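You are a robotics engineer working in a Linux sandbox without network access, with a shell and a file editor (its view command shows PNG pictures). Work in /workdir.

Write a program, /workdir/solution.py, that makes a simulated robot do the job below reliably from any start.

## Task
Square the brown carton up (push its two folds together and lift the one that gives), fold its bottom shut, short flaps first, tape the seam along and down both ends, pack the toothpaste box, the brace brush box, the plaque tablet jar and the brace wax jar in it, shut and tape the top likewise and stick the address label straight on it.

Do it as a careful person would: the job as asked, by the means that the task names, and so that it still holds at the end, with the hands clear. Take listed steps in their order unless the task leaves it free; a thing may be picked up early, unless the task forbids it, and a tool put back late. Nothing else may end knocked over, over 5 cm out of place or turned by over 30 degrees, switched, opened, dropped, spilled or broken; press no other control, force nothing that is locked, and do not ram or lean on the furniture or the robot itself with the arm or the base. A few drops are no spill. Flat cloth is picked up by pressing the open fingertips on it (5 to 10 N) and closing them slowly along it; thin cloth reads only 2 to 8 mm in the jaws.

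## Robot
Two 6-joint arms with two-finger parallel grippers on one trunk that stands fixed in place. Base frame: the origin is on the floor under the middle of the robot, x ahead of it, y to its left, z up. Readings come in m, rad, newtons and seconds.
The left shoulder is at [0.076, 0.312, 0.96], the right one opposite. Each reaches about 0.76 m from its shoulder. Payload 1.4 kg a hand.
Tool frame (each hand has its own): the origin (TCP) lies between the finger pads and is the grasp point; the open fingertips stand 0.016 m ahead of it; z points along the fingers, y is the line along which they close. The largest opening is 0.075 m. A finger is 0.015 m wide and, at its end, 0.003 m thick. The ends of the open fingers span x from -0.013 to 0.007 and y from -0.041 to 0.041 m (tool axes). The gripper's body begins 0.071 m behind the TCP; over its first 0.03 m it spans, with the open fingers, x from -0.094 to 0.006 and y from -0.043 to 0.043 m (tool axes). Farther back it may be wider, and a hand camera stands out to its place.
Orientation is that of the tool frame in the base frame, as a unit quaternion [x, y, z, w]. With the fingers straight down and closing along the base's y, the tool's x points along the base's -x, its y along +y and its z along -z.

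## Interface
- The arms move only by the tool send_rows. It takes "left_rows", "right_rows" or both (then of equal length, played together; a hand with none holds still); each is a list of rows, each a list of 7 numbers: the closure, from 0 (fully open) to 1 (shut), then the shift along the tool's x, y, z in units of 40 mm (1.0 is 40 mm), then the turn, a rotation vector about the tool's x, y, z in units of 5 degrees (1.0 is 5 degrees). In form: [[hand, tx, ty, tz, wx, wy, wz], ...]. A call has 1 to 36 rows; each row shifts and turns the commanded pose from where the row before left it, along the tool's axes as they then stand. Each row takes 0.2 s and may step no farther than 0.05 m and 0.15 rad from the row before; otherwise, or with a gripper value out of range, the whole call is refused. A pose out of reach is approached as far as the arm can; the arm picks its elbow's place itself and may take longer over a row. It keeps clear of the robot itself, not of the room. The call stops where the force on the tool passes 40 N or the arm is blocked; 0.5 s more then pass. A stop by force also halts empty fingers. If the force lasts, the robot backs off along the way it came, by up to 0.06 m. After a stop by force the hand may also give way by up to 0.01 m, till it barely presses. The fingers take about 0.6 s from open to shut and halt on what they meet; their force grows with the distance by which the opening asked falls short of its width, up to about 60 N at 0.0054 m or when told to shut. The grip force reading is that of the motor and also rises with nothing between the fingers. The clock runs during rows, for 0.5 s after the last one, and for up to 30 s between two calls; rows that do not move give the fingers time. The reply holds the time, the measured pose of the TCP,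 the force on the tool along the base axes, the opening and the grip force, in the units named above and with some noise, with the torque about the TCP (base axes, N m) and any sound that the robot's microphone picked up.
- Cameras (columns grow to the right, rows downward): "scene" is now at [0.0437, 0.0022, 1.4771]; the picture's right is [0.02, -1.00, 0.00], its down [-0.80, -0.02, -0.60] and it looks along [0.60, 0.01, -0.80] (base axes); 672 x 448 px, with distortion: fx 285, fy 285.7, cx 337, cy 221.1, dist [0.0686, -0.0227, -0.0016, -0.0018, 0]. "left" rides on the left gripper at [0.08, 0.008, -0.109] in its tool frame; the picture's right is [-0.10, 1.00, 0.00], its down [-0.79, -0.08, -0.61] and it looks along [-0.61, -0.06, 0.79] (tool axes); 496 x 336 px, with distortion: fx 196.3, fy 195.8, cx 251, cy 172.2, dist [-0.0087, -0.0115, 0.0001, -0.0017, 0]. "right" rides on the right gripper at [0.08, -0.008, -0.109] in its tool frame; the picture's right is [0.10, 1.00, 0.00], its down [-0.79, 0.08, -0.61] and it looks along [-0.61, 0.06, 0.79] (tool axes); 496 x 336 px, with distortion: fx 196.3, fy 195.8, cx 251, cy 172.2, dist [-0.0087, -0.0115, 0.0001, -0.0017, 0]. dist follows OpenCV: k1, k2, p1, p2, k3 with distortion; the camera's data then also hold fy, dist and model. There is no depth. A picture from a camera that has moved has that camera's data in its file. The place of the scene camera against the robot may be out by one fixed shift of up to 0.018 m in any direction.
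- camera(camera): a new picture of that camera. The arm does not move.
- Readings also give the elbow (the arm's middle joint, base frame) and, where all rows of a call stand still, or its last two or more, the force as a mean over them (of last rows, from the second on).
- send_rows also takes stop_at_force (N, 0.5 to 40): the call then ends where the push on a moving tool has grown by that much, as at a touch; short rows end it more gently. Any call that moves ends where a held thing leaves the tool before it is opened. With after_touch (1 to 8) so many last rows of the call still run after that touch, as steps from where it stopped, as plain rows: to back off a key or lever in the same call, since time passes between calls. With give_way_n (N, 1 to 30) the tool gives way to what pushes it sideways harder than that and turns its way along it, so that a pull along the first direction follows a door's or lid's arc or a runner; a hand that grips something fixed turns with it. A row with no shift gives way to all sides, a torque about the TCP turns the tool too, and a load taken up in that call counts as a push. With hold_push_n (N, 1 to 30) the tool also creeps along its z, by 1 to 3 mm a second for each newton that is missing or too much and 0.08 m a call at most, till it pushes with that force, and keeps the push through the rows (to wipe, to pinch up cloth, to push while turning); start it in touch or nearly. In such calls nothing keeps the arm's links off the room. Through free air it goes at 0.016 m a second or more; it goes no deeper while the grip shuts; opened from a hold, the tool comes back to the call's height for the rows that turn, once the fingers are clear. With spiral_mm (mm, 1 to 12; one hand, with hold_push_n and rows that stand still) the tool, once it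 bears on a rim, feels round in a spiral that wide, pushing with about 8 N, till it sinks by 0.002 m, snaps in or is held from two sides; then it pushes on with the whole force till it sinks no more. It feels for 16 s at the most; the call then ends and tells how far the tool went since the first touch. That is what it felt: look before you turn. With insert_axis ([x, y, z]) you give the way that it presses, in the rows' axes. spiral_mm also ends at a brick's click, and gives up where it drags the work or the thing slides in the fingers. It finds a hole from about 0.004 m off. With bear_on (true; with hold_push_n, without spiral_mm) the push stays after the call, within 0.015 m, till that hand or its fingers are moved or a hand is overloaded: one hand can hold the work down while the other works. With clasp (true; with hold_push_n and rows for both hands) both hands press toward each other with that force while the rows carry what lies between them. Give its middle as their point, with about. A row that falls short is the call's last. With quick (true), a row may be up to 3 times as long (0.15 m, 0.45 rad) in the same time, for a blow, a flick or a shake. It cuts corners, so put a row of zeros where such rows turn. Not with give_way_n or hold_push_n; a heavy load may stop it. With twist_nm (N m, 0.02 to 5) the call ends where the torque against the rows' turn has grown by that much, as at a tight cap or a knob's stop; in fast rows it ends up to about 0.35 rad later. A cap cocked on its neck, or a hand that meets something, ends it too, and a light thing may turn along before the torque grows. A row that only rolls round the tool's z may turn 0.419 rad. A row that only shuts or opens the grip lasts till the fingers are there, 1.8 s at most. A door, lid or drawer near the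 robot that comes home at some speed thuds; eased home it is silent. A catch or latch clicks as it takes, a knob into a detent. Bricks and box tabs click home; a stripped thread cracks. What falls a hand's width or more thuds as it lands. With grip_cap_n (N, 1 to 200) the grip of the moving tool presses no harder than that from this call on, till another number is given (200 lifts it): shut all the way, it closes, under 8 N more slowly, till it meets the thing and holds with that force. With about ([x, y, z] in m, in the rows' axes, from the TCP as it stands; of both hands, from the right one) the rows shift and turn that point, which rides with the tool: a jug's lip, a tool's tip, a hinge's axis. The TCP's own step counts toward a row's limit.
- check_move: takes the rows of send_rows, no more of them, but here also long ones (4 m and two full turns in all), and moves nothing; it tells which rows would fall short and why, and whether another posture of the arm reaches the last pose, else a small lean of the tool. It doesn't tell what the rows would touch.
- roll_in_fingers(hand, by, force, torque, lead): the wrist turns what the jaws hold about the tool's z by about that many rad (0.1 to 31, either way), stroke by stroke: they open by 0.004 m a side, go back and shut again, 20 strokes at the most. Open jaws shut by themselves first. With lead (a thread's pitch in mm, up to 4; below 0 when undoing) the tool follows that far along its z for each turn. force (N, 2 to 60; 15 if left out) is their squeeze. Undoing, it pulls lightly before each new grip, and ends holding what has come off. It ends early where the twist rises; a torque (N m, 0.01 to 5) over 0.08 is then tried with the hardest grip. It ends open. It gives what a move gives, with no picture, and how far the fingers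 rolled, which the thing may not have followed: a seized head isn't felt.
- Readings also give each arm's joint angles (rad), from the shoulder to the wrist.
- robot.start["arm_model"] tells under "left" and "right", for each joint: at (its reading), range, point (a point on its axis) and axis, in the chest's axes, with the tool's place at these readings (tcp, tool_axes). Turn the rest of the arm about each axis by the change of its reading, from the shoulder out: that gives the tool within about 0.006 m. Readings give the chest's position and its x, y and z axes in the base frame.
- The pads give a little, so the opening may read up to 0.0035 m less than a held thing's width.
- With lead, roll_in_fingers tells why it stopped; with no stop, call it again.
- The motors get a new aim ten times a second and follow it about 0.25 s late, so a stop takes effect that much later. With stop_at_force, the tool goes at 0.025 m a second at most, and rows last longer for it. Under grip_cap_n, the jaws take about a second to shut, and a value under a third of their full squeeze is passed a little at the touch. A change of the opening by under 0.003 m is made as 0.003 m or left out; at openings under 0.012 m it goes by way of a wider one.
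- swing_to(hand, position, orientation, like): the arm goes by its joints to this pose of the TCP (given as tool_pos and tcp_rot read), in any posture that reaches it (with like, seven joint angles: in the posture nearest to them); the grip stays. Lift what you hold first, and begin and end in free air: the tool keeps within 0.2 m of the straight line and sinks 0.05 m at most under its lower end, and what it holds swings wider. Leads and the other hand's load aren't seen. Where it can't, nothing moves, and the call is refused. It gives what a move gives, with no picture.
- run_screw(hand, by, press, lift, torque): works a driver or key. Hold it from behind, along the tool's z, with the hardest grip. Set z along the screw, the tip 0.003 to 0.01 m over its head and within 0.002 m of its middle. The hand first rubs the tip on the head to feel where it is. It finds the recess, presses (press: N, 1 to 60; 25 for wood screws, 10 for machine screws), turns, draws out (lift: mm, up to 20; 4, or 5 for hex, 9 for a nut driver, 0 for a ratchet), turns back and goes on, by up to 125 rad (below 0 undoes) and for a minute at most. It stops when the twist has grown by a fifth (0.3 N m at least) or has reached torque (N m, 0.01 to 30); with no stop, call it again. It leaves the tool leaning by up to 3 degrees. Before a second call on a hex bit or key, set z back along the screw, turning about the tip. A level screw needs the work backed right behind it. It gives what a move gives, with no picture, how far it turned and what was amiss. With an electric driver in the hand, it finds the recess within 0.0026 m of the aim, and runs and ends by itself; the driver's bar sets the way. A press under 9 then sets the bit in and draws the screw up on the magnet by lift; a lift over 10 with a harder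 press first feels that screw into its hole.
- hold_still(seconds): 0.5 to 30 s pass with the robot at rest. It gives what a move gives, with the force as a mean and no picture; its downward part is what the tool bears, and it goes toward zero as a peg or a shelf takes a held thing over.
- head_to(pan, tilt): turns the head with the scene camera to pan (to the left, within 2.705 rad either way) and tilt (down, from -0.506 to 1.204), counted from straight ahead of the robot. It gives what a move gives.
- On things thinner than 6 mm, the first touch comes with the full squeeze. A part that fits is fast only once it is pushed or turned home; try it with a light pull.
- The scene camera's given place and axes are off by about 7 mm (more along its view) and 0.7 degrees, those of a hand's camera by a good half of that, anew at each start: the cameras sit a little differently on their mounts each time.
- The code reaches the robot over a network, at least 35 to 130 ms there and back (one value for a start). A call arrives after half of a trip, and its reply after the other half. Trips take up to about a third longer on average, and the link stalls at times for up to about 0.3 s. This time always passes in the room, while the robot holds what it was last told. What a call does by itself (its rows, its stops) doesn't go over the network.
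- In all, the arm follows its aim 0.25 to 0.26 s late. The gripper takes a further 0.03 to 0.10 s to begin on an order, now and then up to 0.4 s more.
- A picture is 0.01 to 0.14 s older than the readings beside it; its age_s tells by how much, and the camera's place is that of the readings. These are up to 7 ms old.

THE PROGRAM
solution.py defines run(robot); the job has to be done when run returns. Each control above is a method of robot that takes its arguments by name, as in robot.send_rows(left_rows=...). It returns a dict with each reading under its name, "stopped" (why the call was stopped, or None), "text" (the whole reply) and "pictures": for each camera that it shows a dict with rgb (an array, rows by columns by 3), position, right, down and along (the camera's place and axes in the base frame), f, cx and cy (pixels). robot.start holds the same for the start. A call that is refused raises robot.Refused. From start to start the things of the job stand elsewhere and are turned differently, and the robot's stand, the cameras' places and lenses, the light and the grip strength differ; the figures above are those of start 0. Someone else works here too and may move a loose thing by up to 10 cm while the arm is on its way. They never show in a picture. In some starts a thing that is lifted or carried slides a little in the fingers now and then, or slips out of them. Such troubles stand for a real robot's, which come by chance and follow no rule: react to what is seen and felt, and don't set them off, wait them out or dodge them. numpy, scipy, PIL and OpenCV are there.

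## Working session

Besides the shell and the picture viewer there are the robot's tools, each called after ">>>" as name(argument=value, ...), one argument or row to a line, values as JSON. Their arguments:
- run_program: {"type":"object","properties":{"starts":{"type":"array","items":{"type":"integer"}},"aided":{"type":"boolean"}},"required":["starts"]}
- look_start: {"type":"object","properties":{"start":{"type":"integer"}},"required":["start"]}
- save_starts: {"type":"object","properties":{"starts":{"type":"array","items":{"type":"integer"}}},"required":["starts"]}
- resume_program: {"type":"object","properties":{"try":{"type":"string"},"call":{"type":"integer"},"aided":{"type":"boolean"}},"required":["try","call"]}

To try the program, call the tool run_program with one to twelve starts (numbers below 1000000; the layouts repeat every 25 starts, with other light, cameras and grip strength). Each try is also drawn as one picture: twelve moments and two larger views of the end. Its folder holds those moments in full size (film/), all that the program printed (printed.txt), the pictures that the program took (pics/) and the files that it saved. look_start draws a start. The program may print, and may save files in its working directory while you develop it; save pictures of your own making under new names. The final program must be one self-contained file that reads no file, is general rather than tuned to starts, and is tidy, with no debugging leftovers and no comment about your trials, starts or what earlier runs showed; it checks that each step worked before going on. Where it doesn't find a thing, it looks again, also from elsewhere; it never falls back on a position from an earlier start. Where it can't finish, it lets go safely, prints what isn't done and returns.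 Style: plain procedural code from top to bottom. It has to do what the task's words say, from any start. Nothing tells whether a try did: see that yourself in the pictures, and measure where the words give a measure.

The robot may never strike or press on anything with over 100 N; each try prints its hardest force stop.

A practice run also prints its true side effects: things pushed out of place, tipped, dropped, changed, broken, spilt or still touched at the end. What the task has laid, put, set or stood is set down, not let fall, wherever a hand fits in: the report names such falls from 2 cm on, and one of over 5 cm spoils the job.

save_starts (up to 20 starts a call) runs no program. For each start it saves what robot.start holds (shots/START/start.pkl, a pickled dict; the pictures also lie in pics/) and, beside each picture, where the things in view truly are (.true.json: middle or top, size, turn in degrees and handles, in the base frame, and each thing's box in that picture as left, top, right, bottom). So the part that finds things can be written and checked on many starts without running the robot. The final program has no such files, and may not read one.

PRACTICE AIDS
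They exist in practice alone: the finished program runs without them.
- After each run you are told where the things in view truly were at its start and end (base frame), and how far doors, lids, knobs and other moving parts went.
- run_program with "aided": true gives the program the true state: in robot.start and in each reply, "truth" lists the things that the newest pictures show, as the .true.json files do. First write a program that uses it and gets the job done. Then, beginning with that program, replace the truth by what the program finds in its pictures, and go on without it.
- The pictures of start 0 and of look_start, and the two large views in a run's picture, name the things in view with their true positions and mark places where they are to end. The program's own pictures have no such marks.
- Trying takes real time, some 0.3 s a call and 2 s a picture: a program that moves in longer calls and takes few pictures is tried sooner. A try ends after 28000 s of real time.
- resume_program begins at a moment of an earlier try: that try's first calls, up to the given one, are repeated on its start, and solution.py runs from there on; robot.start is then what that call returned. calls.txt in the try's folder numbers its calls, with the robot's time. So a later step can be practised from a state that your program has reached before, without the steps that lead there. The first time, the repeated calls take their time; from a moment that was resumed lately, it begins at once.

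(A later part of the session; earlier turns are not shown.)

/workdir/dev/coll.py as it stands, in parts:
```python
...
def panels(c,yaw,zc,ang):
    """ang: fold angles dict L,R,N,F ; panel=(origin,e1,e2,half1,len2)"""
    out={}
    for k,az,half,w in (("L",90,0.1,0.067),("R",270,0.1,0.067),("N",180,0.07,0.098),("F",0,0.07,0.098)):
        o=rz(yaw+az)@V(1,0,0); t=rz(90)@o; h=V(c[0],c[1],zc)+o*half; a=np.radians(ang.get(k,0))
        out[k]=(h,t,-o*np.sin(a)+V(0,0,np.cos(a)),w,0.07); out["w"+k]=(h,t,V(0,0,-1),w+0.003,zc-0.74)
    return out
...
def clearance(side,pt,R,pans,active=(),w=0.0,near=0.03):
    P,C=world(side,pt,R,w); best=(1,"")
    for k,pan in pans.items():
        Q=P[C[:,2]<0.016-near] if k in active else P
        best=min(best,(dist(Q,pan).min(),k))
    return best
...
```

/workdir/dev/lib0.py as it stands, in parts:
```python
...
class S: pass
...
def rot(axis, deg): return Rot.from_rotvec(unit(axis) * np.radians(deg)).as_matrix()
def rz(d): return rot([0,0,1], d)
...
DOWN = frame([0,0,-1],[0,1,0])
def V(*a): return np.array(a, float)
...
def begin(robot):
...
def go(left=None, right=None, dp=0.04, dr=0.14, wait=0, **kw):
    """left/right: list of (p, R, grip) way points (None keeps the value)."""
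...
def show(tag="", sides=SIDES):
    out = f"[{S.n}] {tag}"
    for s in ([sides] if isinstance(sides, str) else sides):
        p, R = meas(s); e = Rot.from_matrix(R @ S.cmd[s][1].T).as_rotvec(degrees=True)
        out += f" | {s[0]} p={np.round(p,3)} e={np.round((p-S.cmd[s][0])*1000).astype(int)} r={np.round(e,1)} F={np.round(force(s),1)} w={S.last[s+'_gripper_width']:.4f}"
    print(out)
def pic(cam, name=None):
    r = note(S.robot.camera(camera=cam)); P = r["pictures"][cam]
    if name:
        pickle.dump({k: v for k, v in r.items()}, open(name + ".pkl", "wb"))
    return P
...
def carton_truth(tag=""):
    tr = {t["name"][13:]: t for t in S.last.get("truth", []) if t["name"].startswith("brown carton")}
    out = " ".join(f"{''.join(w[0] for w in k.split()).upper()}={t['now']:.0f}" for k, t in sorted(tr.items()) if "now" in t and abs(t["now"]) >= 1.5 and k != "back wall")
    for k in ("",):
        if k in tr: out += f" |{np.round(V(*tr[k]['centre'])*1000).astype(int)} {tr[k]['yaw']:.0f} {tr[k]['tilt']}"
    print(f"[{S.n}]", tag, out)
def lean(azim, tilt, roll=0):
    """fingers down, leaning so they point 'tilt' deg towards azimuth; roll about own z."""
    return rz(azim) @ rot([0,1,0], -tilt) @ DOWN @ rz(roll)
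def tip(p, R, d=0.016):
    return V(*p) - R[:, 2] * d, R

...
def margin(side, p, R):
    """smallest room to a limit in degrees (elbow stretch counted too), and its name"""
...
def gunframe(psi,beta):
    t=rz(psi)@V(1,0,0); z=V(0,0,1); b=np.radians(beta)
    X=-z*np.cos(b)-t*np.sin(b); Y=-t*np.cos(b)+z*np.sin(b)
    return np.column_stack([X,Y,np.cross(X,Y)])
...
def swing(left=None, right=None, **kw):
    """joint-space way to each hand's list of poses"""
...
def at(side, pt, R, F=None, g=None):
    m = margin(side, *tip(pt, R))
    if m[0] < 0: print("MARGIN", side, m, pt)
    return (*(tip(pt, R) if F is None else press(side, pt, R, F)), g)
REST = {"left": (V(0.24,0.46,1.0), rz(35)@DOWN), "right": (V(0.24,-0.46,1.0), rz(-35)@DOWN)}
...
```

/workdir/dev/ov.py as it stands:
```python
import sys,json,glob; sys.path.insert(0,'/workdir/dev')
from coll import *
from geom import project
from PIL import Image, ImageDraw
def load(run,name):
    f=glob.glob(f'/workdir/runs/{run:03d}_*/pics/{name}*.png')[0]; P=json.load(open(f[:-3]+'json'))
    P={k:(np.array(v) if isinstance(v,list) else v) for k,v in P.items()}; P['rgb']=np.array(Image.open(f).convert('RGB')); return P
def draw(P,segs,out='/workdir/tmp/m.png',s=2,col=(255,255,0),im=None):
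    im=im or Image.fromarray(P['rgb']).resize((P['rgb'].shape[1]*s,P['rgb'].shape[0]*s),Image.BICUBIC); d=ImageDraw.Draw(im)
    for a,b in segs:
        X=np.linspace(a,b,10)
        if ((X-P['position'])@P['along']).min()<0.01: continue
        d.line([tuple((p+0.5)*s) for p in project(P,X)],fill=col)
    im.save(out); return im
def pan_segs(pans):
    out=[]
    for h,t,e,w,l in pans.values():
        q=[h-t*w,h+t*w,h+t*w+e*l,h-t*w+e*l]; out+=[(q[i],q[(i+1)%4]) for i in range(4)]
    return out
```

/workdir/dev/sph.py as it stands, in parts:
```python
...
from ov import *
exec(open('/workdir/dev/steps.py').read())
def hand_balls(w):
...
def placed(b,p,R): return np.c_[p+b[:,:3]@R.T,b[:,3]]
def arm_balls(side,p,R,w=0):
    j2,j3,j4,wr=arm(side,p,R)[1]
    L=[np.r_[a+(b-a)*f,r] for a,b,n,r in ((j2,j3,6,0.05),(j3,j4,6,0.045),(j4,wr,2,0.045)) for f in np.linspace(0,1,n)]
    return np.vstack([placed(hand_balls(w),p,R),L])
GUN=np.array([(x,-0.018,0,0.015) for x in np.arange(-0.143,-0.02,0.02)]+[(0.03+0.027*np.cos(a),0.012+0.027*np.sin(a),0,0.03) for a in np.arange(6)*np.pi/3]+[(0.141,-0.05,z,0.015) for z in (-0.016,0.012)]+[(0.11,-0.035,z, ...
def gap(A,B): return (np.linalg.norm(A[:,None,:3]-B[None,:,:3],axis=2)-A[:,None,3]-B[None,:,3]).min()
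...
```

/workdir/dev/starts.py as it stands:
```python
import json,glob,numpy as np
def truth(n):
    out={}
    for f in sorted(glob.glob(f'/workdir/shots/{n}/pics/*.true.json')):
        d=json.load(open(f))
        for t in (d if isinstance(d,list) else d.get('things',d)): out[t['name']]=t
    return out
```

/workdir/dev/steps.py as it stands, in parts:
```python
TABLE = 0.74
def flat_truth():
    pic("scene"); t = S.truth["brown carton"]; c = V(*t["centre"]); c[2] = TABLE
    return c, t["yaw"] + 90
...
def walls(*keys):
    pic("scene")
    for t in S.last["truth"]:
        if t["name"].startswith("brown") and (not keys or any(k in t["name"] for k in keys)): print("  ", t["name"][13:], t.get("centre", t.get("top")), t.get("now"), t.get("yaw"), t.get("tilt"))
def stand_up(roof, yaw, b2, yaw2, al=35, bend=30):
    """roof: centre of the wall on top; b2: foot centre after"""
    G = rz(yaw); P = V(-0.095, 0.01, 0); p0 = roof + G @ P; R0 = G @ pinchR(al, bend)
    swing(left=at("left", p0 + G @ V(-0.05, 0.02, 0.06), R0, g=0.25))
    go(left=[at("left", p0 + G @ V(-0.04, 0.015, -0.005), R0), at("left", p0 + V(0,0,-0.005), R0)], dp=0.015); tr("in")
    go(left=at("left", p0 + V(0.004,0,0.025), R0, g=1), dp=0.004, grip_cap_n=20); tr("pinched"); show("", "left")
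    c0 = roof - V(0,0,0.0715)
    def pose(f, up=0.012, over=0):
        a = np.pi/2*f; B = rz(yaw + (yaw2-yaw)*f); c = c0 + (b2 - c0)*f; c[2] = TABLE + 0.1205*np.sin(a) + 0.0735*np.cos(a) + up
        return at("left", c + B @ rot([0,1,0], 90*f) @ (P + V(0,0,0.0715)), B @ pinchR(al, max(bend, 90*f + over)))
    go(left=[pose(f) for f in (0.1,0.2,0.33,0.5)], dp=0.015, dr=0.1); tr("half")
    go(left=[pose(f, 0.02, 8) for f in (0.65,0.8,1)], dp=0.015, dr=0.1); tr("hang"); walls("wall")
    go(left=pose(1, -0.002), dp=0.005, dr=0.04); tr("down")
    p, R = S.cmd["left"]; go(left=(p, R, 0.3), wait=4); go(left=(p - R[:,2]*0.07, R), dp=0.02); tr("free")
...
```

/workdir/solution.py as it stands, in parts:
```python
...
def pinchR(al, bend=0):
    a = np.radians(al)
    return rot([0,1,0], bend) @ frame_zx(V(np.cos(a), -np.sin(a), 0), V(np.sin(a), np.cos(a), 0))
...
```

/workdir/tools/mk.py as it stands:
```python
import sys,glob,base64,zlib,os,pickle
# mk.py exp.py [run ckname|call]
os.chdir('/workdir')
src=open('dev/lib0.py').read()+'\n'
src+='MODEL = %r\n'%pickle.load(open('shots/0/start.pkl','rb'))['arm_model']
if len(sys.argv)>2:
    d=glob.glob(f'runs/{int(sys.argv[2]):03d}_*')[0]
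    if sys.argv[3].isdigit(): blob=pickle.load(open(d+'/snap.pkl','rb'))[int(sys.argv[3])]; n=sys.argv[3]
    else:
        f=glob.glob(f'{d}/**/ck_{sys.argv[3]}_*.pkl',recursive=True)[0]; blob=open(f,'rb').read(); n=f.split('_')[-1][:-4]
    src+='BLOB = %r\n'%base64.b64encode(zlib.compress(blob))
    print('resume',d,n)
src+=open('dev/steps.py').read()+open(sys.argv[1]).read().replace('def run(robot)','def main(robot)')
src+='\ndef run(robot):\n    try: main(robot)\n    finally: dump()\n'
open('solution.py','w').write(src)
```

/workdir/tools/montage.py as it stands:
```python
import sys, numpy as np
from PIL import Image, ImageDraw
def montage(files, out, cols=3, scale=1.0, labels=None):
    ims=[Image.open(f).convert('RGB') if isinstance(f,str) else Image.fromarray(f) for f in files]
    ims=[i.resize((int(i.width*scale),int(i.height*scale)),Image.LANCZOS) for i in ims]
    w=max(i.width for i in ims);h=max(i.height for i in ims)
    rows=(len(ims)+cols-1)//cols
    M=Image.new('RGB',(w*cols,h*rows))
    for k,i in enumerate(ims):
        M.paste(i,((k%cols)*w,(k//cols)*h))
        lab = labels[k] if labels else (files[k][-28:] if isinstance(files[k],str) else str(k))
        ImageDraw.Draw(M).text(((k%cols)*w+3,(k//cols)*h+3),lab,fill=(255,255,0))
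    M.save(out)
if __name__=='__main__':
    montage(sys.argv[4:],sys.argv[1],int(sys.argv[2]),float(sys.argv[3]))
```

```bash
cd /workdir && cat > /tmp/s2.py <<'E'
import sys; sys.path.insert(0,'/workdir/dev')
from sph import *
import itertools
gp=V(-0.045,-0.018,-0.002); gR=rot([0,1,0],-20)@DOWN@rz(180)
def gunpose(c,yaw,zc,u,z,b):
    o=V(c[0],c[1],zc)+rz(yaw)@V(0,u,z); G=gunframe(yaw+90,b)
    return o+G@(gp-ROLLER), G@gR, placed(GUN,o-G@ROLLER,G)
P1=[(-0.15,-0.05,0),(-0.115,-0.05,-8),(-0.11,0.022,-3),(0,0.016,0)]
P2=[(0.03,0.016,10),(0.085,0.016,25),(0.115,0,30),(0.115,-0.05,30),(0.135,-0.05,8)]
for c in (V(0.40,0,0),V(0.44,-0.04,0),V(0.44,0.02,0),V(0.44,0.08,0),V(0.47,0.0,0),V(0.47,0.08,0)):
 for yaw in (45,52,58,65):
  m=min((*margin("right",*gunpose(c,yaw,zc,*p)[:2]),p[0],zc) for zc in (0.9135,0.845) for p in P1+P2)
  best=[]
  for zc in (0.9135,):
    Rb=[np.vstack([arm_balls("right",*gunpose(c,yaw,zc,*p)[:2],0.022),gunpose(c,yaw,zc,*p)[2]]) for p in P2]
    for u,az,tl in itertools.product((-0.06,-0.02,0.02),range(-130,-30,15),(30,40,50,60)):
        R=lean(az,tl,0); pt=V(c[0],c[1],zc)+rz(yaw)@V(0.05,u,0)
        ml=min(margin("left",*tip(pt+V(0,0,d),R)) for d in (0.04,0,-0.069))
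        if ml[0]<5: continue
        L=arm_balls("left",*tip(pt,R)); g=min(gap(L,x) for x in Rb)
        best.append((round(min(g*1000,ml[0]*3)),round(g*1000),round(ml[0]),ml[1],u,az,tl))
  print(c[:2],yaw,"gun",round(m[0]),m[1:],"hold",max(best)[1:] if best else None)
E
time python3 /tmp/s2.py
```

```text
[0.4 0. ] 45 gun 28 ('body', 0.115, 0.845) hold (17, 29, 'J5', 0.02, -100, 60)
[0.4 0. ] 52 gun 28 ('body', 0.115, 0.845) hold (28, 29, 'J5', -0.02, -100, 60)
[0.4 0. ] 58 gun 28 ('body', 0.115, 0.845) hold (31, 28, 'J4', -0.06, -100, 60)
[0.4 0. ] 65 gun 28 ('body', 0.115, 0.845) hold (36, 27, 'J4', -0.06, -100, 60)
[ 0.44 -0.04] 45 gun 28 ('body', 0.115, 0.845) hold (23, 29, 'J4', -0.02, -100, 60)
[ 0.44 -0.04] 52 gun 28 ('body', 0.115, 0.845) hold (28, 30, 'J4', -0.02, -100, 60)
[ 0.44 -0.04] 58 gun 28 ('body', 0.115, 0.845) hold (30, 30, 'J4', -0.02, -100, 60)
[ 0.44 -0.04] 65 gun 27 ('J3', -0.11, 0.9135) hold (33, 30, 'J5', -0.02, -100, 60)
[0.44 0.02] 45 gun 28 ('body', 0.115, 0.845) hold (9, 20, 'J4', 0.02, -100, 60)
[0.44 0.02] 52 gun 28 ('body', 0.115, 0.845) hold (25, 19, 'J4', -0.02, -100, 60)
[0.44 0.02] 58 gun 28 ('body', 0.115, 0.845) hold (31, 10, 'J4', -0.06, -100, 60)
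[0.44 0.02] 65 gun 24 ('J3', -0.11, 0.9135) hold (33, 19, 'J4', -0.02, -100, 60)
[0.44 0.08] 45 gun 28 ('body', 0.115, 0.845) hold (-13, 5, 'J4', 0.02, -100, 60)
[0.44 0.08] 52 gun 28 ('body', 0.115, 0.845) hold (4, 29, 'J5', 0.02, -85, 60)
[0.44 0.08] 58 gun 28 ('body', 0.115, 0.845) hold (18, 7, 'J4', 0.02, -100, 60)
[0.44 0.08] 65 gun 13 ('J3', -0.11, 0.9135) hold (27, 30, 'J5', -0.02, -85, 60)
[0.47 0.  ] 45 gun 40 ('body', 0.115, 0.845) hold (15, 17, 'J4', 0.02, -100, 60)
[0.47 0.  ] 52 gun 38 ('J3', -0.11, 0.9135) hold (28, 11, 'J4', -0.02, -100, 60)
[0.47 0.  ] 58 gun 26 ('J3', -0.11, 0.9135) hold (30, 12, 'J4', -0.02, -100, 60)
[0.47 0.  ] 65 gun -4 ('J3', -0.11, 0.9135) hold (33, 13, 'J4', -0.02, -100, 60)
[0.47 0.08] 45 gun 40 ('body', 0.115, 0.845) hold (-18, 29, 'J5', 0.02, -85, 60)
[0.47 0.08] 52 gun 29 ('J3', -0.11, 0.9135) hold (4, 29, 'J5', 0.02, -85, 60)
[0.47 0.08] 58 gun 13 ('J3', -0.11, 0.9135) hold (17, 29, 'J5', 0.02, -85, 60)
[0.47 0.08] 65 gun -23 ('J3', -0.11, 0.9135) hold (27, 30, 'J5', -0.02, -85, 60)
real	0m1.668s
user	0m1.819s
sys	0m0.028s
```

```bash
cd /workdir && cat > /tmp/s3.py <<'E'
import sys; sys.path.insert(0,'/workdir/dev')
from starts import *
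import pickle
for n in range(20):
    t=truth(n); f=lambda k:(np.round(np.array(t[k].get('centre',t[k].get('top'))[:2])*1000).astype(int).tolist(),round(t[k].get('yaw',0))) if k in t else None
    s=pickle.load(open(f'shots/{n}/start.pkl','rb'))
    print(n,'tray',f('white goods tray'),'gun',f('red tape gun'),'feed',f('label feeder'),'cart',f('brown carton'),'head',np.round(s['head pan, tilt'],2) if 'head pan, tilt' in s else [k for k in s if 'head' in k])
print(sorted(truth(3).keys()))
E
python3 /tmp/s3.py
```

```text
0 tray None gun None feed None cart ([487, 11], -85) head [0.02 0.93]
1 tray ([461, 251], -91) gun ([463, -299], 2) feed ([483, -479], -99) cart ([454, 10], -90) head [-0.08  1.2 ]
2 tray None gun None feed None cart ([430, -12], -77) head [-0.12  0.99]
3 tray None gun None feed None cart ([452, 8], -101) head [-0.18  1.1 ]
4 tray None gun ([573, -198], -5) feed None cart None head [-0.09  1.1 ]
5 tray None gun ([502, -303], -2) feed None cart ([494, 9], -80) head [-0.27  1.12]
6 tray ([460, 290], -90) gun ([473, -280], 4) feed ([541, -434], -87) cart None head [-0.02  1.  ]
7 tray None gun ([545, -209], 3) feed None cart ([526, 94], -76) head [-0.01  0.95]
8 tray ([510, 290], -90) gun None feed None cart ([458, 38], -72) head [-0.04  1.  ]
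9 tray ([410, 240], -90) gun None feed None cart ([381, -7], -86) head [-0.2   1.01]
10 tray None gun ([502, -260], 6) feed None cart ([496, 56], -79) head [-0.21  1.13]
11 tray None gun ([454, -288], 7) feed None cart ([465, 20], -90) head [-0.12  1.  ]
12 tray None gun ([470, -320], -1) feed ([440, -469], -92) cart ([408, -7], -94) head [0.03 1.19]
13 tray None gun None feed None cart ([471, -2], -81) head [-0.38  0.98]
14 tray None gun None feed None cart ([505, 9], -85) head [-0.24  1.1 ]
15 tray ([510, 240], -90) gun ([518, -315], 4) feed ([463, -487], -92) cart ([515, 20], -90) head [-0.19  1.12]
16 tray ([410, 240], -90) gun None feed None cart ([415, 20], -90) head [-0.15  1.08]
17 tray None gun None feed None cart ([441, -41], -80) head [-0.29  1.12]
18 tray None gun None feed None cart ([508, 19], -91) head [-0.02  0.75]
19 tray None gun ([393, -344], -2) feed ([441, -492], -92) cart ([371, -3], -84) head [-0.34  1.15]
['address label', 'brace brush box', 'brace wax jar', 'brown carton', 'brown carton back bottom flap', 'brown carton back top flap', 'brown carton back wall', 'brown carton front bottom flap', 'brown carton inside', 'brown carton left bottom flap', 'brown carton left wall', 'folded teal t-shirt', 'plaque tablet jar', 'toothpaste box']
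```

```bash
cd /workdir && cat > /tmp/s4.py <<'E'
import sys; sys.path.insert(0,'/workdir/dev')
from sph import *
for c in (V(0.40,0,.74),V(0.44,-0.04,.74),V(0.44,0.02,.74),V(0.44,0.08,.74),V(0.47,0.08,.74)):
  print(c[:2],end=" ")
  for al in (35,50,60):
    print("| al",al,end=": ")
    for yaw in (0,10,20,30,58):
        m=margin("left",*tip(c+rz(yaw)@V(0.0715,0.01,0.2155+0.015),rz(yaw)@pinchR(al,90)))
        print(f"{m[0]:.0f}{m[1]}",end=" ")
  print()
E
python3 /tmp/s4.py; sed -n '/^def main\|^def run/,$p' runs/033_start1/solution.py | head; cat runs/033_start1/printed.txt | cut -c1-170
```

```text
[0.4 0. ] | al 35: 16J4 27J4 35J4 41J4 50J4 | al 50: 35J4 48J5 54J5 62J5 57body | al 60: 34J5 40J5 47J5 56J5 47J3 
[ 0.44 -0.04] | al 35: -35J3 -12J3 21J3 34J3 45J4 | al 50: 17J3 39J3 52J3 62J3 73J3 | al 60: 35J5 42J5 50J5 59J5 59J3 
[0.44 0.02] | al 35: -15J3 17J4 28J4 36J4 48J4 | al 50: 24J4 41J4 52J5 59J5 65J3 | al 60: 32J5 37J5 44J5 52J5 52J3 
[0.44 0.08] | al 35: 4J4 18J4 28J4 36J4 49J4 | al 50: 18J4 35J4 47J5 53J5 60J3 | al 60: 26J4 33J5 38J5 46J5 48J3 
[0.47 0.08] | al 35: -28J3 5J3 21J4 31J4 47J4 | al 50: 7J4 29J4 44J4 53J5 67J3 | al 60: 18J4 33J5 38J5 45J5 54J3 
def run(robot):
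    begin(robot); S.log=[]
    swing(right=REST["right"])
    c,yaw=flat_truth(); roof=V(*S.truth["brown carton back wall"]["centre"])
    stand_up(roof,yaw,V(0.43,-0.01,TABLE),40); checkpoint("c")
    swing(**REST); walls()
[43] in [0 0 0][1 0 1] LW=81 RW=81 |  [0.42, 0.025, 0.742] yaw -92.0 tilt 0
[45] pinched [ 0  0 -1][0 0 0] LW=80 RW=80 |  [0.421, 0.025, 0.748] yaw -92.0 tilt 3
[45]  | l p=[0.316 0.027 0.911] e=[-3  2 -4] r=[ 0.5  0.5 -0.2] F=[ 0.2 -0.3 -0.6] w=0.0251
[47] half [-1  1 -2][1 1 0] BBF=-2 LW=77 RW=77 |  [0.376, 0.014, 0.825] yaw -75.0 tilt 43
[49] hang [0 1 0][1 0 0] BBF=-2 LW=77 RW=77 |  [0.359, -0.039, 0.881] yaw -50.0 tilt 95
   back wall [0.486, 0.028, 0.87] 103.3 None None
   left wall [0.357, 0.072, 0.874] 76.7 None None
   right wall [0.488, -0.083, 0.877] 76.7 None None
[52] 8 s [0 1 0][1 0 0] BBF=-2 LW=77 RW=77 |  [0.36, -0.038, 0.881] yaw -49.0 tilt 94
   back wall [0.487, 0.028, 0.87] 103.3 None None
   left wall [0.357, 0.072, 0.874] 76.7 None None
   right wall [0.489, -0.083, 0.877] 76.7 None None
[55] down [-1  1  4][0 1 0] BBF=2 LW=77 RW=77 |  [0.363, -0.036, 0.866] yaw -50.0 tilt 92
[58] free [-1 -1 -1][ 0  0 -1] LW=77 RW=77 |  [0.359, -0.038, 0.861] yaw -50.0 tilt 90
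CHECKPOINT c 58
    [0.359, -0.038, 0.861] None -50.0 90
   inside [0.414, 0.008, 0.906] None -50.0 None
   left bottom flap [0.358, 0.072, 0.944] 1.4 None None
   left wall [0.358, 0.073, 0.861] 76.7 None None
   front bottom flap [0.36, -0.038, 0.948] 0.4 None None
```

```bash
cd /workdir
cat > /tmp/s5.py <<'E'
import sys; sys.path.insert(0,'/workdir/dev')
from coll import *
import itertools
def pR(yaw,cam,lam,mu):  # cam azimuth of tool x in box frame; lam: body toward camera; mu: body toward tool y
    return rz(yaw+cam+180)@rot([0,1,0],-lam)@DOWN@rot([1,0,0],mu)
for c in (V(0.42,-0.04,0.74),V(0.44,0.03,0.74)):
  yaw=12; P=panels(c,yaw,0.844,{})
  for name,cam,v,u,w in (("tooth",90,0.034,0.047,0.042),("brush",180,-0.035,-0.062,0.05),("plaque",180,-0.035,-0.005,0.044),("wax",180,-0.035,0.048,0.048)):
    out=[]
    for z in (0.05,0.058,0.066):
      o=[]
      for lam,mu in itertools.product((-10,-5,0,5,10,15,20),(-20,-15,-10,-5,0,5,10,15,20)):
        R=pR(yaw,cam,lam,mu); p=c+rz(yaw)@V(v,u,z); m=margin("left",p,R)
        if m[0]<3: continue
        cl=clearance("left",p+R[:,2]*0.016,R,P,w=w)
        o.append((round(cl[0]*1000,1),cl[1],lam,mu,round(m[0]),m[1]))
      out.append((z,max(o) if o else None))
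    print(c[:2],name,out)
E
python3 /tmp/s5.py | sed 's/np.float64//g'
```

```text
[ 0.42 -0.04] tooth [(0.05, ((2.7), 'L', 0, -15, 40, 'J4')), (0.058, ((4.5), 'F', -5, -15, 30, 'J4')), (0.066, ((8.0), 'wF', -5, -20, 35, 'J4'))]
[ 0.42 -0.04] brush [(0.05, ((2.5), 'N', 0, 20, 41, 'J3')), (0.058, ((2.5), 'N', 0, 20, 40, 'J3')), (0.066, ((3.9), 'N', 0, 20, 39, 'J3'))]
[ 0.42 -0.04] plaque [(0.05, ((2.5), 'N', 0, 20, 56, 'J4')), (0.058, ((5.6), 'N', 0, 0, 21, 'J4')), (0.066, ((11.0), 'F', 0, 5, 29, 'J4'))]
[ 0.42 -0.04] wax [(0.05, ((2.5), 'N', 0, -5, 26, 'J4')), (0.058, ((5.2), 'N', 0, -5, 25, 'J4')), (0.066, ((11.0), 'F', 0, -10, 15, 'J4'))]
[0.44 0.03] tooth [(0.05, ((2.7), 'L', 0, -15, 48, 'J4')), (0.058, ((4.5), 'F', -5, -15, 40, 'J4')), (0.066, ((8.0), 'wF', -5, -20, 46, 'J4'))]
[0.44 0.03] brush [(0.05, ((2.5), 'N', 0, 20, 51, 'J4')), (0.058, ((2.5), 'N', 0, 20, 50, 'J4')), (0.066, ((3.9), 'N', 0, 20, 49, 'J4'))]
[0.44 0.03] plaque [(0.05, ((2.5), 'N', 0, 20, 57, 'J4')), (0.058, ((5.6), 'N', 0, 0, 29, 'J4')), (0.066, ((11.0), 'F', 0, 5, 35, 'J4'))]
[0.44 0.03] wax [(0.05, ((2.5), 'N', 0, -5, 32, 'J4')), (0.058, ((5.2), 'N', 0, -5, 31, 'J4')), (0.066, ((11.0), 'F', 0, -10, 23, 'J4'))]
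```

```bash
cd /workdir && cat >> dev/steps.py <<'E'
def pR(yaw, cam, lam, mu): return rz(yaw + cam + 180) @ rot([0,1,0], -lam) @ DOWN @ rot([1,0,0], mu)
def things(*keys):
    pic("scene")
    for t in S.last["truth"]:
        if any(k in t["name"] for k in keys): print("  ", t["name"], np.round(1000*V(*t.get("centre", t.get("top")))).astype(int), t.get("yaw"), t.get("tilt"))
def pack(name, c, yaw, cam, v, u, z, mu, w, h, pick_cam, pick_mu, shift=0, depth=0.014):
    t = S.truth[name]; p = V(*t["centre"]) + V(0, shift, 0); R = pR(0, pick_cam, 0, pick_mu); top = p[2] + h/2
    g = 1 - min(0.075, w + 0.025)/0.075; p[2] = top - depth
    swing(left=at("left", p - R[:,2]*0.03 + V(0,0,0.05), R, g=g)); pic("left")
    go(left=[at("left", p - R[:,2]*0.03, R), at("left", p, R)], dp=0.015); pic("left")
    go(left=(None, None, 1), wait=6, grip_cap_n=15); show(name[:6], "left")
    go(left=at("left", p + V(0,0,0.06), R), dp=0.02); pic("left")
    R2 = pR(yaw, cam, 0, mu); q = c + rz(yaw) @ V(v, u, z - 0.016)
    best = lambda pt, R: max(((min(margin("left", *tip(pt, rot(rz(60)@V(1,0,0), -a) @ R))[0], 12) - a*0.01, a) for a in range(0, 45, 5)))[1]
    lean_at = lambda pt, R: rot(rz(60)@V(1,0,0), -best(pt, R)) @ R
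    hi = V(q[0], q[1], TABLE + 0.205)
    swing(left=[at("left", V(min(p[0],0.5), p[1], TABLE + 0.2), lean(-10, 30) @ rz(180 - pick_cam).T), at("left", hi, lean_at(hi, R2))]); pic("left")
    way = [V(q[0], q[1], TABLE + zz) for zz in (0.16, 0.12, 0.09, 0.07)]; print("leans", [best(x, R2) for x in [hi] + way])
    go(left=[at("left", x, lean_at(x, R2)) for x in way], dp=0.015); pic("left"); show("in", "left")
    go(left=at("left", q, R2), dp=0.005, stop_at_force=5); show("down", "left"); things(name); carton_truth()
    go(left=(None, None, 1 - (S.last["left_gripper_width"] + 0.01)/0.075), wait=3); pic("left")
    go(left=[at("left", x, lean_at(x, R2)) for x in way[::-1] + [hi]], dp=0.02); things(name); carton_truth()
E
cat > dev/e1.py <<'E'
def run(robot):
    begin(robot); S.log=[]; S.misses=0
    swing(**REST)
    c,yaw=flat_truth(); roof=V(*S.truth["brown carton"]["centre"])+V(0.017,0,0)
    roof=V(*S.truth["brown carton"]["centre"])
    stand_up(roof,yaw,V(0.43,0.0,TABLE),12,al=45)
    swing(**REST); walls("wall")
    yaw=S.truth["brown carton"]["yaw"]; c=(V(*S.truth["brown carton left wall"]["centre"])+V(*S.truth["brown carton right wall"]["centre"]))/2; c[2]=TABLE
    print(S.truth["brown carton"], c)
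E
python3 tools/mk.py dev/e1.py 55 268; cat > /tmp/t.py <<'E'
import sys; sys.path.insert(0,'/workdir/dev')
from sph import *
print(pR(0,90,0,-15), pR(0,180,0,20), lean(-10,30)@rz(180-90).T, rot(rz(60)@V(1,0,0),-20)@V(0,0,-1))
E
python3 /tmp/t.py
```

```text
resume runs/055_start1 268
[[ 0.     0.966  0.259]
 [ 1.    -0.    -0.   ]
 [ 0.     0.259 -0.966]] [[-1.     0.    -0.   ]
 [ 0.     0.94  -0.342]
 [ 0.    -0.342 -0.94 ]] [[-0.174 -0.853  0.492]
 [-0.985  0.15  -0.087]
 [-0.    -0.5   -0.866]] [ 0.296 -0.171 -0.94 ]
```

>>> resume_program(
  try="runs/055_start1",
  call=268,
  aided=true,
)

```text
start 1: the program ran to its end; ended at 404 s after 19 calls; force stops 0; side effects: none; picture: runs/056_start1/film.png
truly, at the start (base frame, m): brown carton middle [0.454, 0.01, 0.742], turned -90.0 degrees; toothpaste box middle [0.559, 0.249, 0.759], turned -91.0 degrees; brown carton inside top [0.409, 0.01, 0.813], turned -90.0 degrees; brace brush box middle [0.476, 0.251, 0.755], turned -91.0 degrees; plaque tablet jar middle [0.382, 0.292, 0.764], turned -91.0 degrees; brace wax jar middle [0.381, 0.214, 0.76], turned -91.0 degrees; address label middle [0.452, -0.475, 0.815], turned -99.0 degrees; folded teal t-shirt middle [0.444, 0.482, 0.792], turned -90.0 degrees; folded teal t-shirt middle [0.445, 0.483, 0.771], turned -89.0 degrees; label feeder middle [0.483, -0.479, 0.777], turned -99.0 degrees; folded teal t-shirt middle [0.449, 0.476, 0.75], turned -91.0 degrees; red tape gun middle [0.463, -0.299, 0.769], turned 2.0 degrees; brown carton back bottom flap middle [0.368, -0.13, 0.751], turned to 0.0 degrees (shut 90.0, open 0.0); white goods tray middle [0.461, 0.251, 0.745], turned -91.0 degrees; brown carton back wall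 middle [0.454, -0.13, 0.751], turned to 178.0 degrees (shut 90.0, open 0.0)
truly, at the end (base frame, m): brown carton middle [0.504, 0.017, 0.792], turned -79.0 degrees; toothpaste box middle [0.559, 0.249, 0.759], turned -91.0 degrees; brace brush box middle [0.476, 0.251, 0.755], turned -91.0 degrees; plaque tablet jar middle [0.381, 0.292, 0.764], turned -90.0 degrees; brace wax jar middle [0.381, 0.214, 0.76], turned -91.0 degrees; address label middle [0.452, -0.475, 0.815], turned -99.0 degrees; red tape gun middle [0.347, -0.337, 0.769], turned 77.0 degrees; folded teal t-shirt middle [0.445, 0.488, 0.792], turned -90.0 degrees; folded teal t-shirt middle [0.445, 0.487, 0.771], turned -89.0 degrees; folded teal t-shirt middle [0.449, 0.479, 0.75], turned -92.0 degrees; label feeder middle [0.483, -0.479, 0.777], turned -99.0 degrees; white goods tray middle [0.461, 0.251, 0.745], turned -91.0 degrees; brown carton left top flap middle [0.414, 0.099, 0.875], turned to 0.5 degrees (shut 90.0, open 0.0); brown carton right top flap middle [0.454, -0.1, 0.875], turned to 0.4 degrees (shut 90.0, open 0.0); brown carton left wall middle [0.414, 0.099, 0.792], turned to 87.3 degrees (shut 90.0, open 0.0)
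truly, parts that move: brown carton back bottom flap turns from 90 (shut) to 0 (open) degrees: 0 at the start, 0 to 90.3 on the way, 90.3 at the end; brown carton back wall turns from 90 (shut) to 0 (open) degrees: 178 at the start, 92.6 to 178 on the way, 92.7 at the end; brown carton right wall turns from 90 (shut) to 0 (open) degrees: 87.4 at the start, 87.3 to 87.4 on the way, 87.3 at the end; brown carton left wall turns from 90 (shut) to 0 (open) degrees: 87.4 at the start, 87.3 to 87.4 on the way, 87.3 at the end; brown carton right bottom flap turns from 90 (shut) to 0 (open) degrees: 90 at the start, 89.9 to 90 on the way, 89.9 at the end; brown carton left bottom flap turns from 90 (shut) to 0 (open) degrees: 90 at the start, 89.9 to 90 on the way, 89.9 at the end; brown carton front bottom flap turns from 90 (shut) to 0 (open) degrees: 90.3 at the start, 90.2 to 90.3 on the way, 90.2 at the end; brown carton left top flap turns from 90 (shut) to 0 (open) degrees: 0 at the start, 0 to 0.7 on the way, 0.5 at the end
[273] in [-1  0  1][-1  0 -1] BBF=90 LW=87 RBF=90 RW=87 |[418   1 885] -96 180
[275] pinched [-2  0  1][0 0 0] BBF=90 LW=87 RBF=90 RW=87 |[429   0 889] -96 175
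[275]  | l p=[0.319 0.035 0.919] e=[-1  2  3] r=[-0.   1.7  0.4] F=[-1.6 -0.1  0.9] w=0.0257
[277] half [-1  2 -1][0 0 0] FBF=90 LBF=90 LW=87 RW=87 |[477   6 913] -88 131
[279] hang [-4  1 -2][0 0 0] BBF=90 FTF=-2 LBF=90 LW=87 RBF=90 RW=87 |[490  12 866] -77 83
   left wall [0.399, 0.092, 0.877] 87.4 None None
   back wall [0.353, -0.026, 0.884] 92.6 None None
   right wall [0.444, -0.106, 0.872] 87.4 None None
[282] down [ 2 -1 -1][0 0 0] BBF=90 FBF=90 FTF=-2 LBF=90 LW=87 RW=87 |[502  18 838] -77 89
[285] free [-3  0 -1][0 0 0] FBF=90 LBF=90 LW=87 RW=87 |[504  17 792] -79 90
   left wall [0.414, 0.099, 0.792] 87.3 None None
{'name': 'brown carton', 'centre': [0.504, 0.017, 0.792], 'size': [0.2, 0.101, 0.004], 'yaw': -79.0, 'tilt': 90, 'foot_top_z': [0.742, 0.843]} [ 0.434 -0.001  0.74 ]
```

```bash
cd /workdir
python3 - <<'E'
import re
s=open('/workdir/dev/steps.py').read()
s=s.replace("def stand_up(roof, yaw, b2, yaw2, al=35, bend=30):","def stand_up(roof, yaw, b2, yaw2, al=35, bend=30, foot=0.1205):").replace("TABLE + 0.1205*np.sin(a)","TABLE + foot*np.sin(a)")
open('/workdir/dev/steps.py','w').write(s)
E
grep -n "def pack" dev/steps.py; tail -3 runs/056_start1/calls.txt
cat > dev/e1.py <<'E'
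def run(robot):
    begin(robot); S.log=[]; S.misses=0
    c=V(0.434,-0.001,TABLE); yaw=11
    def boxnow():
        t=S.truth["brown carton"]; y=t["yaw"]+90; return V(*(V(*t["centre"])-rz(y)@V(0.072,0,0))[:2],TABLE), y
    pic("scene")
    pack("toothpaste box", c, yaw, 90, 0.032, 0.047, 0.056, -15, 0.036, 0.03, 90, -15, shift=0.02)
    c,yaw=boxnow()
    pack("brace brush box", c, yaw, 180, -0.035, -0.06, 0.056, 15, 0.045, 0.022, 90, -5, shift=0.02, depth=0.012)
    c,yaw=boxnow()
    pack("plaque tablet jar", c, yaw, 180, -0.035, -0.005, 0.058, 0, 0.038, 0.04, 180, 0)
    c,yaw=boxnow()
    pack("brace wax jar", c, yaw, 180, -0.035, 0.048, 0.058, -5, 0.042, 0.032, 180, 0)
    swing(**REST); things("box","jar"); S.c,S.yaw=boxnow()
E
python3 tools/mk.py dev/e1.py 56 287
```

```text
161:def pack(name, c, yaw, cam, v, u, z, mu, w, h, pick_cam, pick_mu, shift=0, depth=0.014):
285 398.9 s camera
286 404.0 s send_rows
287 404.1 s camera
resume runs/056_start1 287
```

>>> resume_program(
  try="runs/056_start1",
  call=287,
  aided=true,
)

```text
start 1: the program ran to its end; ended at 524 s after 73 calls; force stops 1, the hardest at 40 N; side effects: pk tray was pushed out of place; club pile was pushed out of place; pk carton back top is still touched; pk carton front top is still touched; picture: runs/057_start1/film.png
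truly, at the start (base frame, m): brown carton middle [0.454, 0.01, 0.742], turned -90.0 degrees; toothpaste box middle [0.559, 0.249, 0.759], turned -91.0 degrees; brown carton inside top [0.409, 0.01, 0.813], turned -90.0 degrees; brace brush box middle [0.476, 0.251, 0.755], turned -91.0 degrees; plaque tablet jar middle [0.382, 0.292, 0.764], turned -91.0 degrees; brace wax jar middle [0.381, 0.214, 0.76], turned -91.0 degrees; address label middle [0.452, -0.475, 0.815], turned -99.0 degrees; folded teal t-shirt middle [0.444, 0.482, 0.792], turned -90.0 degrees; folded teal t-shirt middle [0.445, 0.483, 0.771], turned -89.0 degrees; label feeder middle [0.483, -0.479, 0.777], turned -99.0 degrees; folded teal t-shirt middle [0.449, 0.476, 0.75], turned -91.0 degrees; red tape gun middle [0.463, -0.299, 0.769], turned 2.0 degrees; brown carton back bottom flap middle [0.368, -0.13, 0.751], turned to 0.0 degrees (shut 90.0, open 0.0); white goods tray middle [0.461, 0.251, 0.745], turned -91.0 degrees; brown carton back wall middle [0.454, -0.13, 0.751], turned to 178.0 degrees (shut 90.0, open 0.0)
truly, at the end (base frame, m): brown carton middle [0.32, 0.418, 0.89], turned -83.0 degrees; toothpaste box middle [0.252, 0.465, 0.83], turned -55.0 degrees; brown carton inside top [0.281, 0.443, 0.82], turned -83.0 degrees; brace brush box middle [0.242, 0.389, 0.782], turned -83.0 degrees; plaque tablet jar middle [0.374, 0.426, 0.764], turned -113.0 degrees; address label middle [0.452, -0.475, 0.815], turned -99.0 degrees; brown carton left top flap middle [0.206, 0.501, 0.958], turned to -25.0 degrees (shut 90.0, open 0.0); brown carton front top flap middle [0.276, 0.386, 0.958], turned to 0.8 degrees (shut 90.0, open 0.0); brown carton left wall middle [0.248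, 0.517, 0.891], turned to 87.5 degrees (shut 90.0, open 0.0); brown carton left bottom flap middle [0.277, 0.502, 0.842], turned to 89.8 degrees (shut 90.0, open 0.0); brown carton back top flap middle [0.156, 0.396, 0.884], turned to 2.7 degrees (shut 90.0, open 0.0); brown carton front bottom flap middle [0.315, 0.441, 0.833], turned to 90.1 degrees (shut 90.0, open 0.0); brown carton back wall middle [0.198, 0.428, 0.816], turned to 92.5 degrees (shut 90.0, open 0.0); brown carton right top flap middle [0.228, 0.3, 0.88], turned to 2.9 degrees (shut 90.0, open 0.0); brown carton back bottom flap middle [0.254, 0.443, 0.795], turned to 90.1 degrees (shut 90.0, open 0.0); brown carton right bottom flap middle [0.288, 0.38, 0.791], turned to 89.8 degrees (shut 90.0, open 0.0)
truly, parts that move: brown carton back bottom flap turns from 90 (shut) to 0 (open) degrees: 0 at the start, 0 to 90.3 on the way, 90.1 at the end; brown carton back wall turns from 90 (shut) to 0 (open) degrees: 178 at the start, 92.5 to 178 on the way, 92.5 at the end; brown carton left wall turns from 90 (shut) to 0 (open) degrees: 87.4 at the start, 87.3 to 87.5 on the way, 87.5 at the end; brown carton right wall turns from 90 (shut) to 0 (open) degrees: 87.4 at the start, 87.3 to 87.5 on the way, 87.5 at the end; brown carton left top flap turns from 90 (shut) to 0 (open) degrees: 0.7 at the start, -48.1 to 0.7 on the way, -25 at the end; brown carton right top flap turns from 90 (shut) to 0 (open) degrees: 0.4 at the start, -1.3 to 2.9 on the way, 2.9 at the end; brown carton right bottom flap turns from 90 (shut) to 0 (open) degrees: 90 at the start, 89.8 to 90 on the way, 89.8 at the end; brown carton front top flap turns from 90 (shut) to 0 (open) degrees: -0 at the start, -31.6 to 3.6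 on the way, 0.8 at the end
19] down | l p=[ 0.436 -0.064  0.855] e=[0 0 0] r=[0. 0. 0.] F=[ 2.4  0.6 -0.3] w=0.0439
   brace brush box [464 -52 832] 14.0 22
[320]  LW=87 RW=87 |[527  26 792] -67 90
   brace brush box [461 -60 758] 10.0 0
[324]  LW=87 RBF=90 RW=87 |[524  20 792] -70 90
[329] plaque | l p=[0.393 0.289 0.799] e=[12 -3 13] r=[-1.1 -2.5 -0.1] F=[0.2 0.  3.7] w=0.0000
leans [15, 10, 5, 5, 0]
[335] in | l p=[ 0.422 -0.025  0.842] e=[-3 -4 16] r=[-0.5 -0.2 -0.5] F=[-3.1  2.5  2.7] w=0.0000
STOPPED stopped in row 2 (left hand): the force on the tool changed by as much as was asked; the commanded pose now lies on the row's line, as far along as the tool got
   TXT: stopped in row 2 (left hand): the force on the tool changed by as much as was asked; the commanded pose now lies on the row's line, as far along as the tool got
[336] down | l p=[ 0.422 -0.023  0.844] e=[0 0 0] r=[0. 0. 0.] F=[ 1.7 -1.3  1.7] w=0.0000
   plaque tablet jar [367 362 764] -94.0 0
[337]  FBF=90 FTF=-15 LBF=90 LTF=-25 LW=87 RBF=90 RW=87 |[427 100 792] -113 90
[341]  FBF=90 FTF=-13 LBF=90 LTF=-25 LW=87 RBF=90 RW=87 |[426 100 792] -113 90
STOPPED stopped in row 7 (left hand): the force on the tool passed its limit at 40 N (the readings are from after the stop); the commanded pose is now the measured one
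   TXT: stops so far: 1, the hardest at 40 N / stopped in row 7 (left hand): the force on the tool passed its limit at 40 N (the readings are from after the stop); the commanded pose is now the measured one
[346] brace  | l p=[0.373 0.292 0.856] e=[ 3  4 -1] r=[ 1.4 -0.8  3.2] F=[-0.2 -0.2  7. ] w=0.0488
leans [0, 0, 0, 0, 0]
[352] in | l p=[0.397 0.165 0.857] e=[ 51 -20  31] r=[ -4.8 -12.3   1.3] F=[ 2.1 -1.8 23.2] w=0.0215
STOPPED stopped in row 3 (left hand): the force on the tool changed by as much as was asked; the commanded pose now lies on the row's line, as far along as the tool got
   TXT: stops so far: 1, the hardest at 40 N / stopped in row 3 (left hand): the force on the tool changed by as much as was asked; the commanded pose now lies on the row's line, as far along as the tool got
[353] down | l p=[0.405 0.163 0.862] e=[0 0 0] r=[0. 0. 0.] F=[-1.   0.1 -0.4] w=0.0152
   brace wax jar [355 348 760] -109.0 0
[354]  BBF=90 FBF=90 LBF=90 LTF=-26 LW=87 RBF=90 |[318 140 794] -156 87
[358]  BBF=90 FBF=90 FTF=-6 LBF=90 LTF=-25 LW=88 RBF=90 RTF=2 RW=88 |[307 155 841] -168 107
   toothpaste box [252 465 830] -55.0 40
   brace brush box [242 389 782] -83.0 39
   plaque tablet jar [374 426 764] -113.0 0
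```

```bash
cd /workdir && head -24 runs/057_start1/printed.txt | cut -c1-170; python3 tools/last.py -k left -c 4 -s 0.8 -i=-24,-23,-22,-21,-20,-19,-18,-17,-16,-15,-14,-13
```

```text
[293] toothp | l p=[0.553 0.271 0.778] e=[-2  2  3] r=[-0.4  0.7  0.5] F=[-1.   0.6  0.4] w=0.0380
leans [5, 0, 0, 0, 0]
[300] in | l p=[0.45  0.052 0.831] e=[-2  2  5] r=[-0.4  1.3  0.3] F=[ 0.   0.5 -0.7] w=0.0373
[301] down | l p=[0.45  0.052 0.8  ] e=[-3  1  5] r=[-0.4  1.3  0.3] F=[ 1.2 -0.8 -1.2] w=0.0373
   toothpaste box [460  40 782] -80.0 5
[302]  BBF=90 LBF=90 LW=87 RBF=90 RW=87 |[504  17 792] -79 90
   toothpaste box [460  41 762] -80.0 0
[306]  LBF=90 LW=87 RBF=90 RW=87 |[504  17 792] -79 90
[311] brace  | l p=[0.47  0.272 0.774] e=[-5  1  4] r=[-0.3  1.1  0.3] F=[0.6 0.2 0.6] w=0.0442
leans [5, 0, 0, 0, 0]
[318] in | l p=[ 0.429 -0.064  0.858] e=[19 -5 33] r=[-2.5 -4.5  0.5] F=[2.5 0.1 5. ] w=0.0439
STOPPED stopped in row 4 (left hand): the force on the tool changed by as much as was asked; the commanded pose now lies on the row's line, as far along as the tool got
   TXT: stopped in row 4 (left hand): the force on the tool changed by as much as was asked; the commanded pose now lies on the row's line, as far along as the tool got
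[319] down | l p=[ 0.436 -0.064  0.855] e=[0 0 0] r=[0. 0. 0.] F=[ 2.4  0.6 -0.3] w=0.0439
   brace brush box [464 -52 832] 14.0 22
[320]  LW=87 RW=87 |[527  26 792] -67 90
   brace brush box [461 -60 758] 10.0 0
[324]  LW=87 RBF=90 RW=87 |[524  20 792] -70 90
[329] plaque | l p=[0.393 0.289 0.799] e=[12 -3 13] r=[-1.1 -2.5 -0.1] F=[0.2 0.  3.7] w=0.0000
leans [15, 10, 5, 5, 0]
[335] in | l p=[ 0.422 -0.025  0.842] e=[-3 -4 16] r=[-0.5 -0.2 -0.5] F=[-3.1  2.5  2.7] w=0.0000
STOPPED stopped in row 2 (left hand): the force on the tool changed by as much as was asked; the commanded pose now lies on the row's line, as far along as the tool got
   TXT: stopped in row 2 (left hand): the force on the tool changed by as much as was asked; the commanded pose now lies on the row's line, as far along as the tool got
[336] down | l p=[ 0.422 -0.023  0.844] e=[0 0 0] r=[0. 0. 0.] F=[ 1.7 -1.3  1.7] w=0.0000
/workdir/runs/057_start1 12
```

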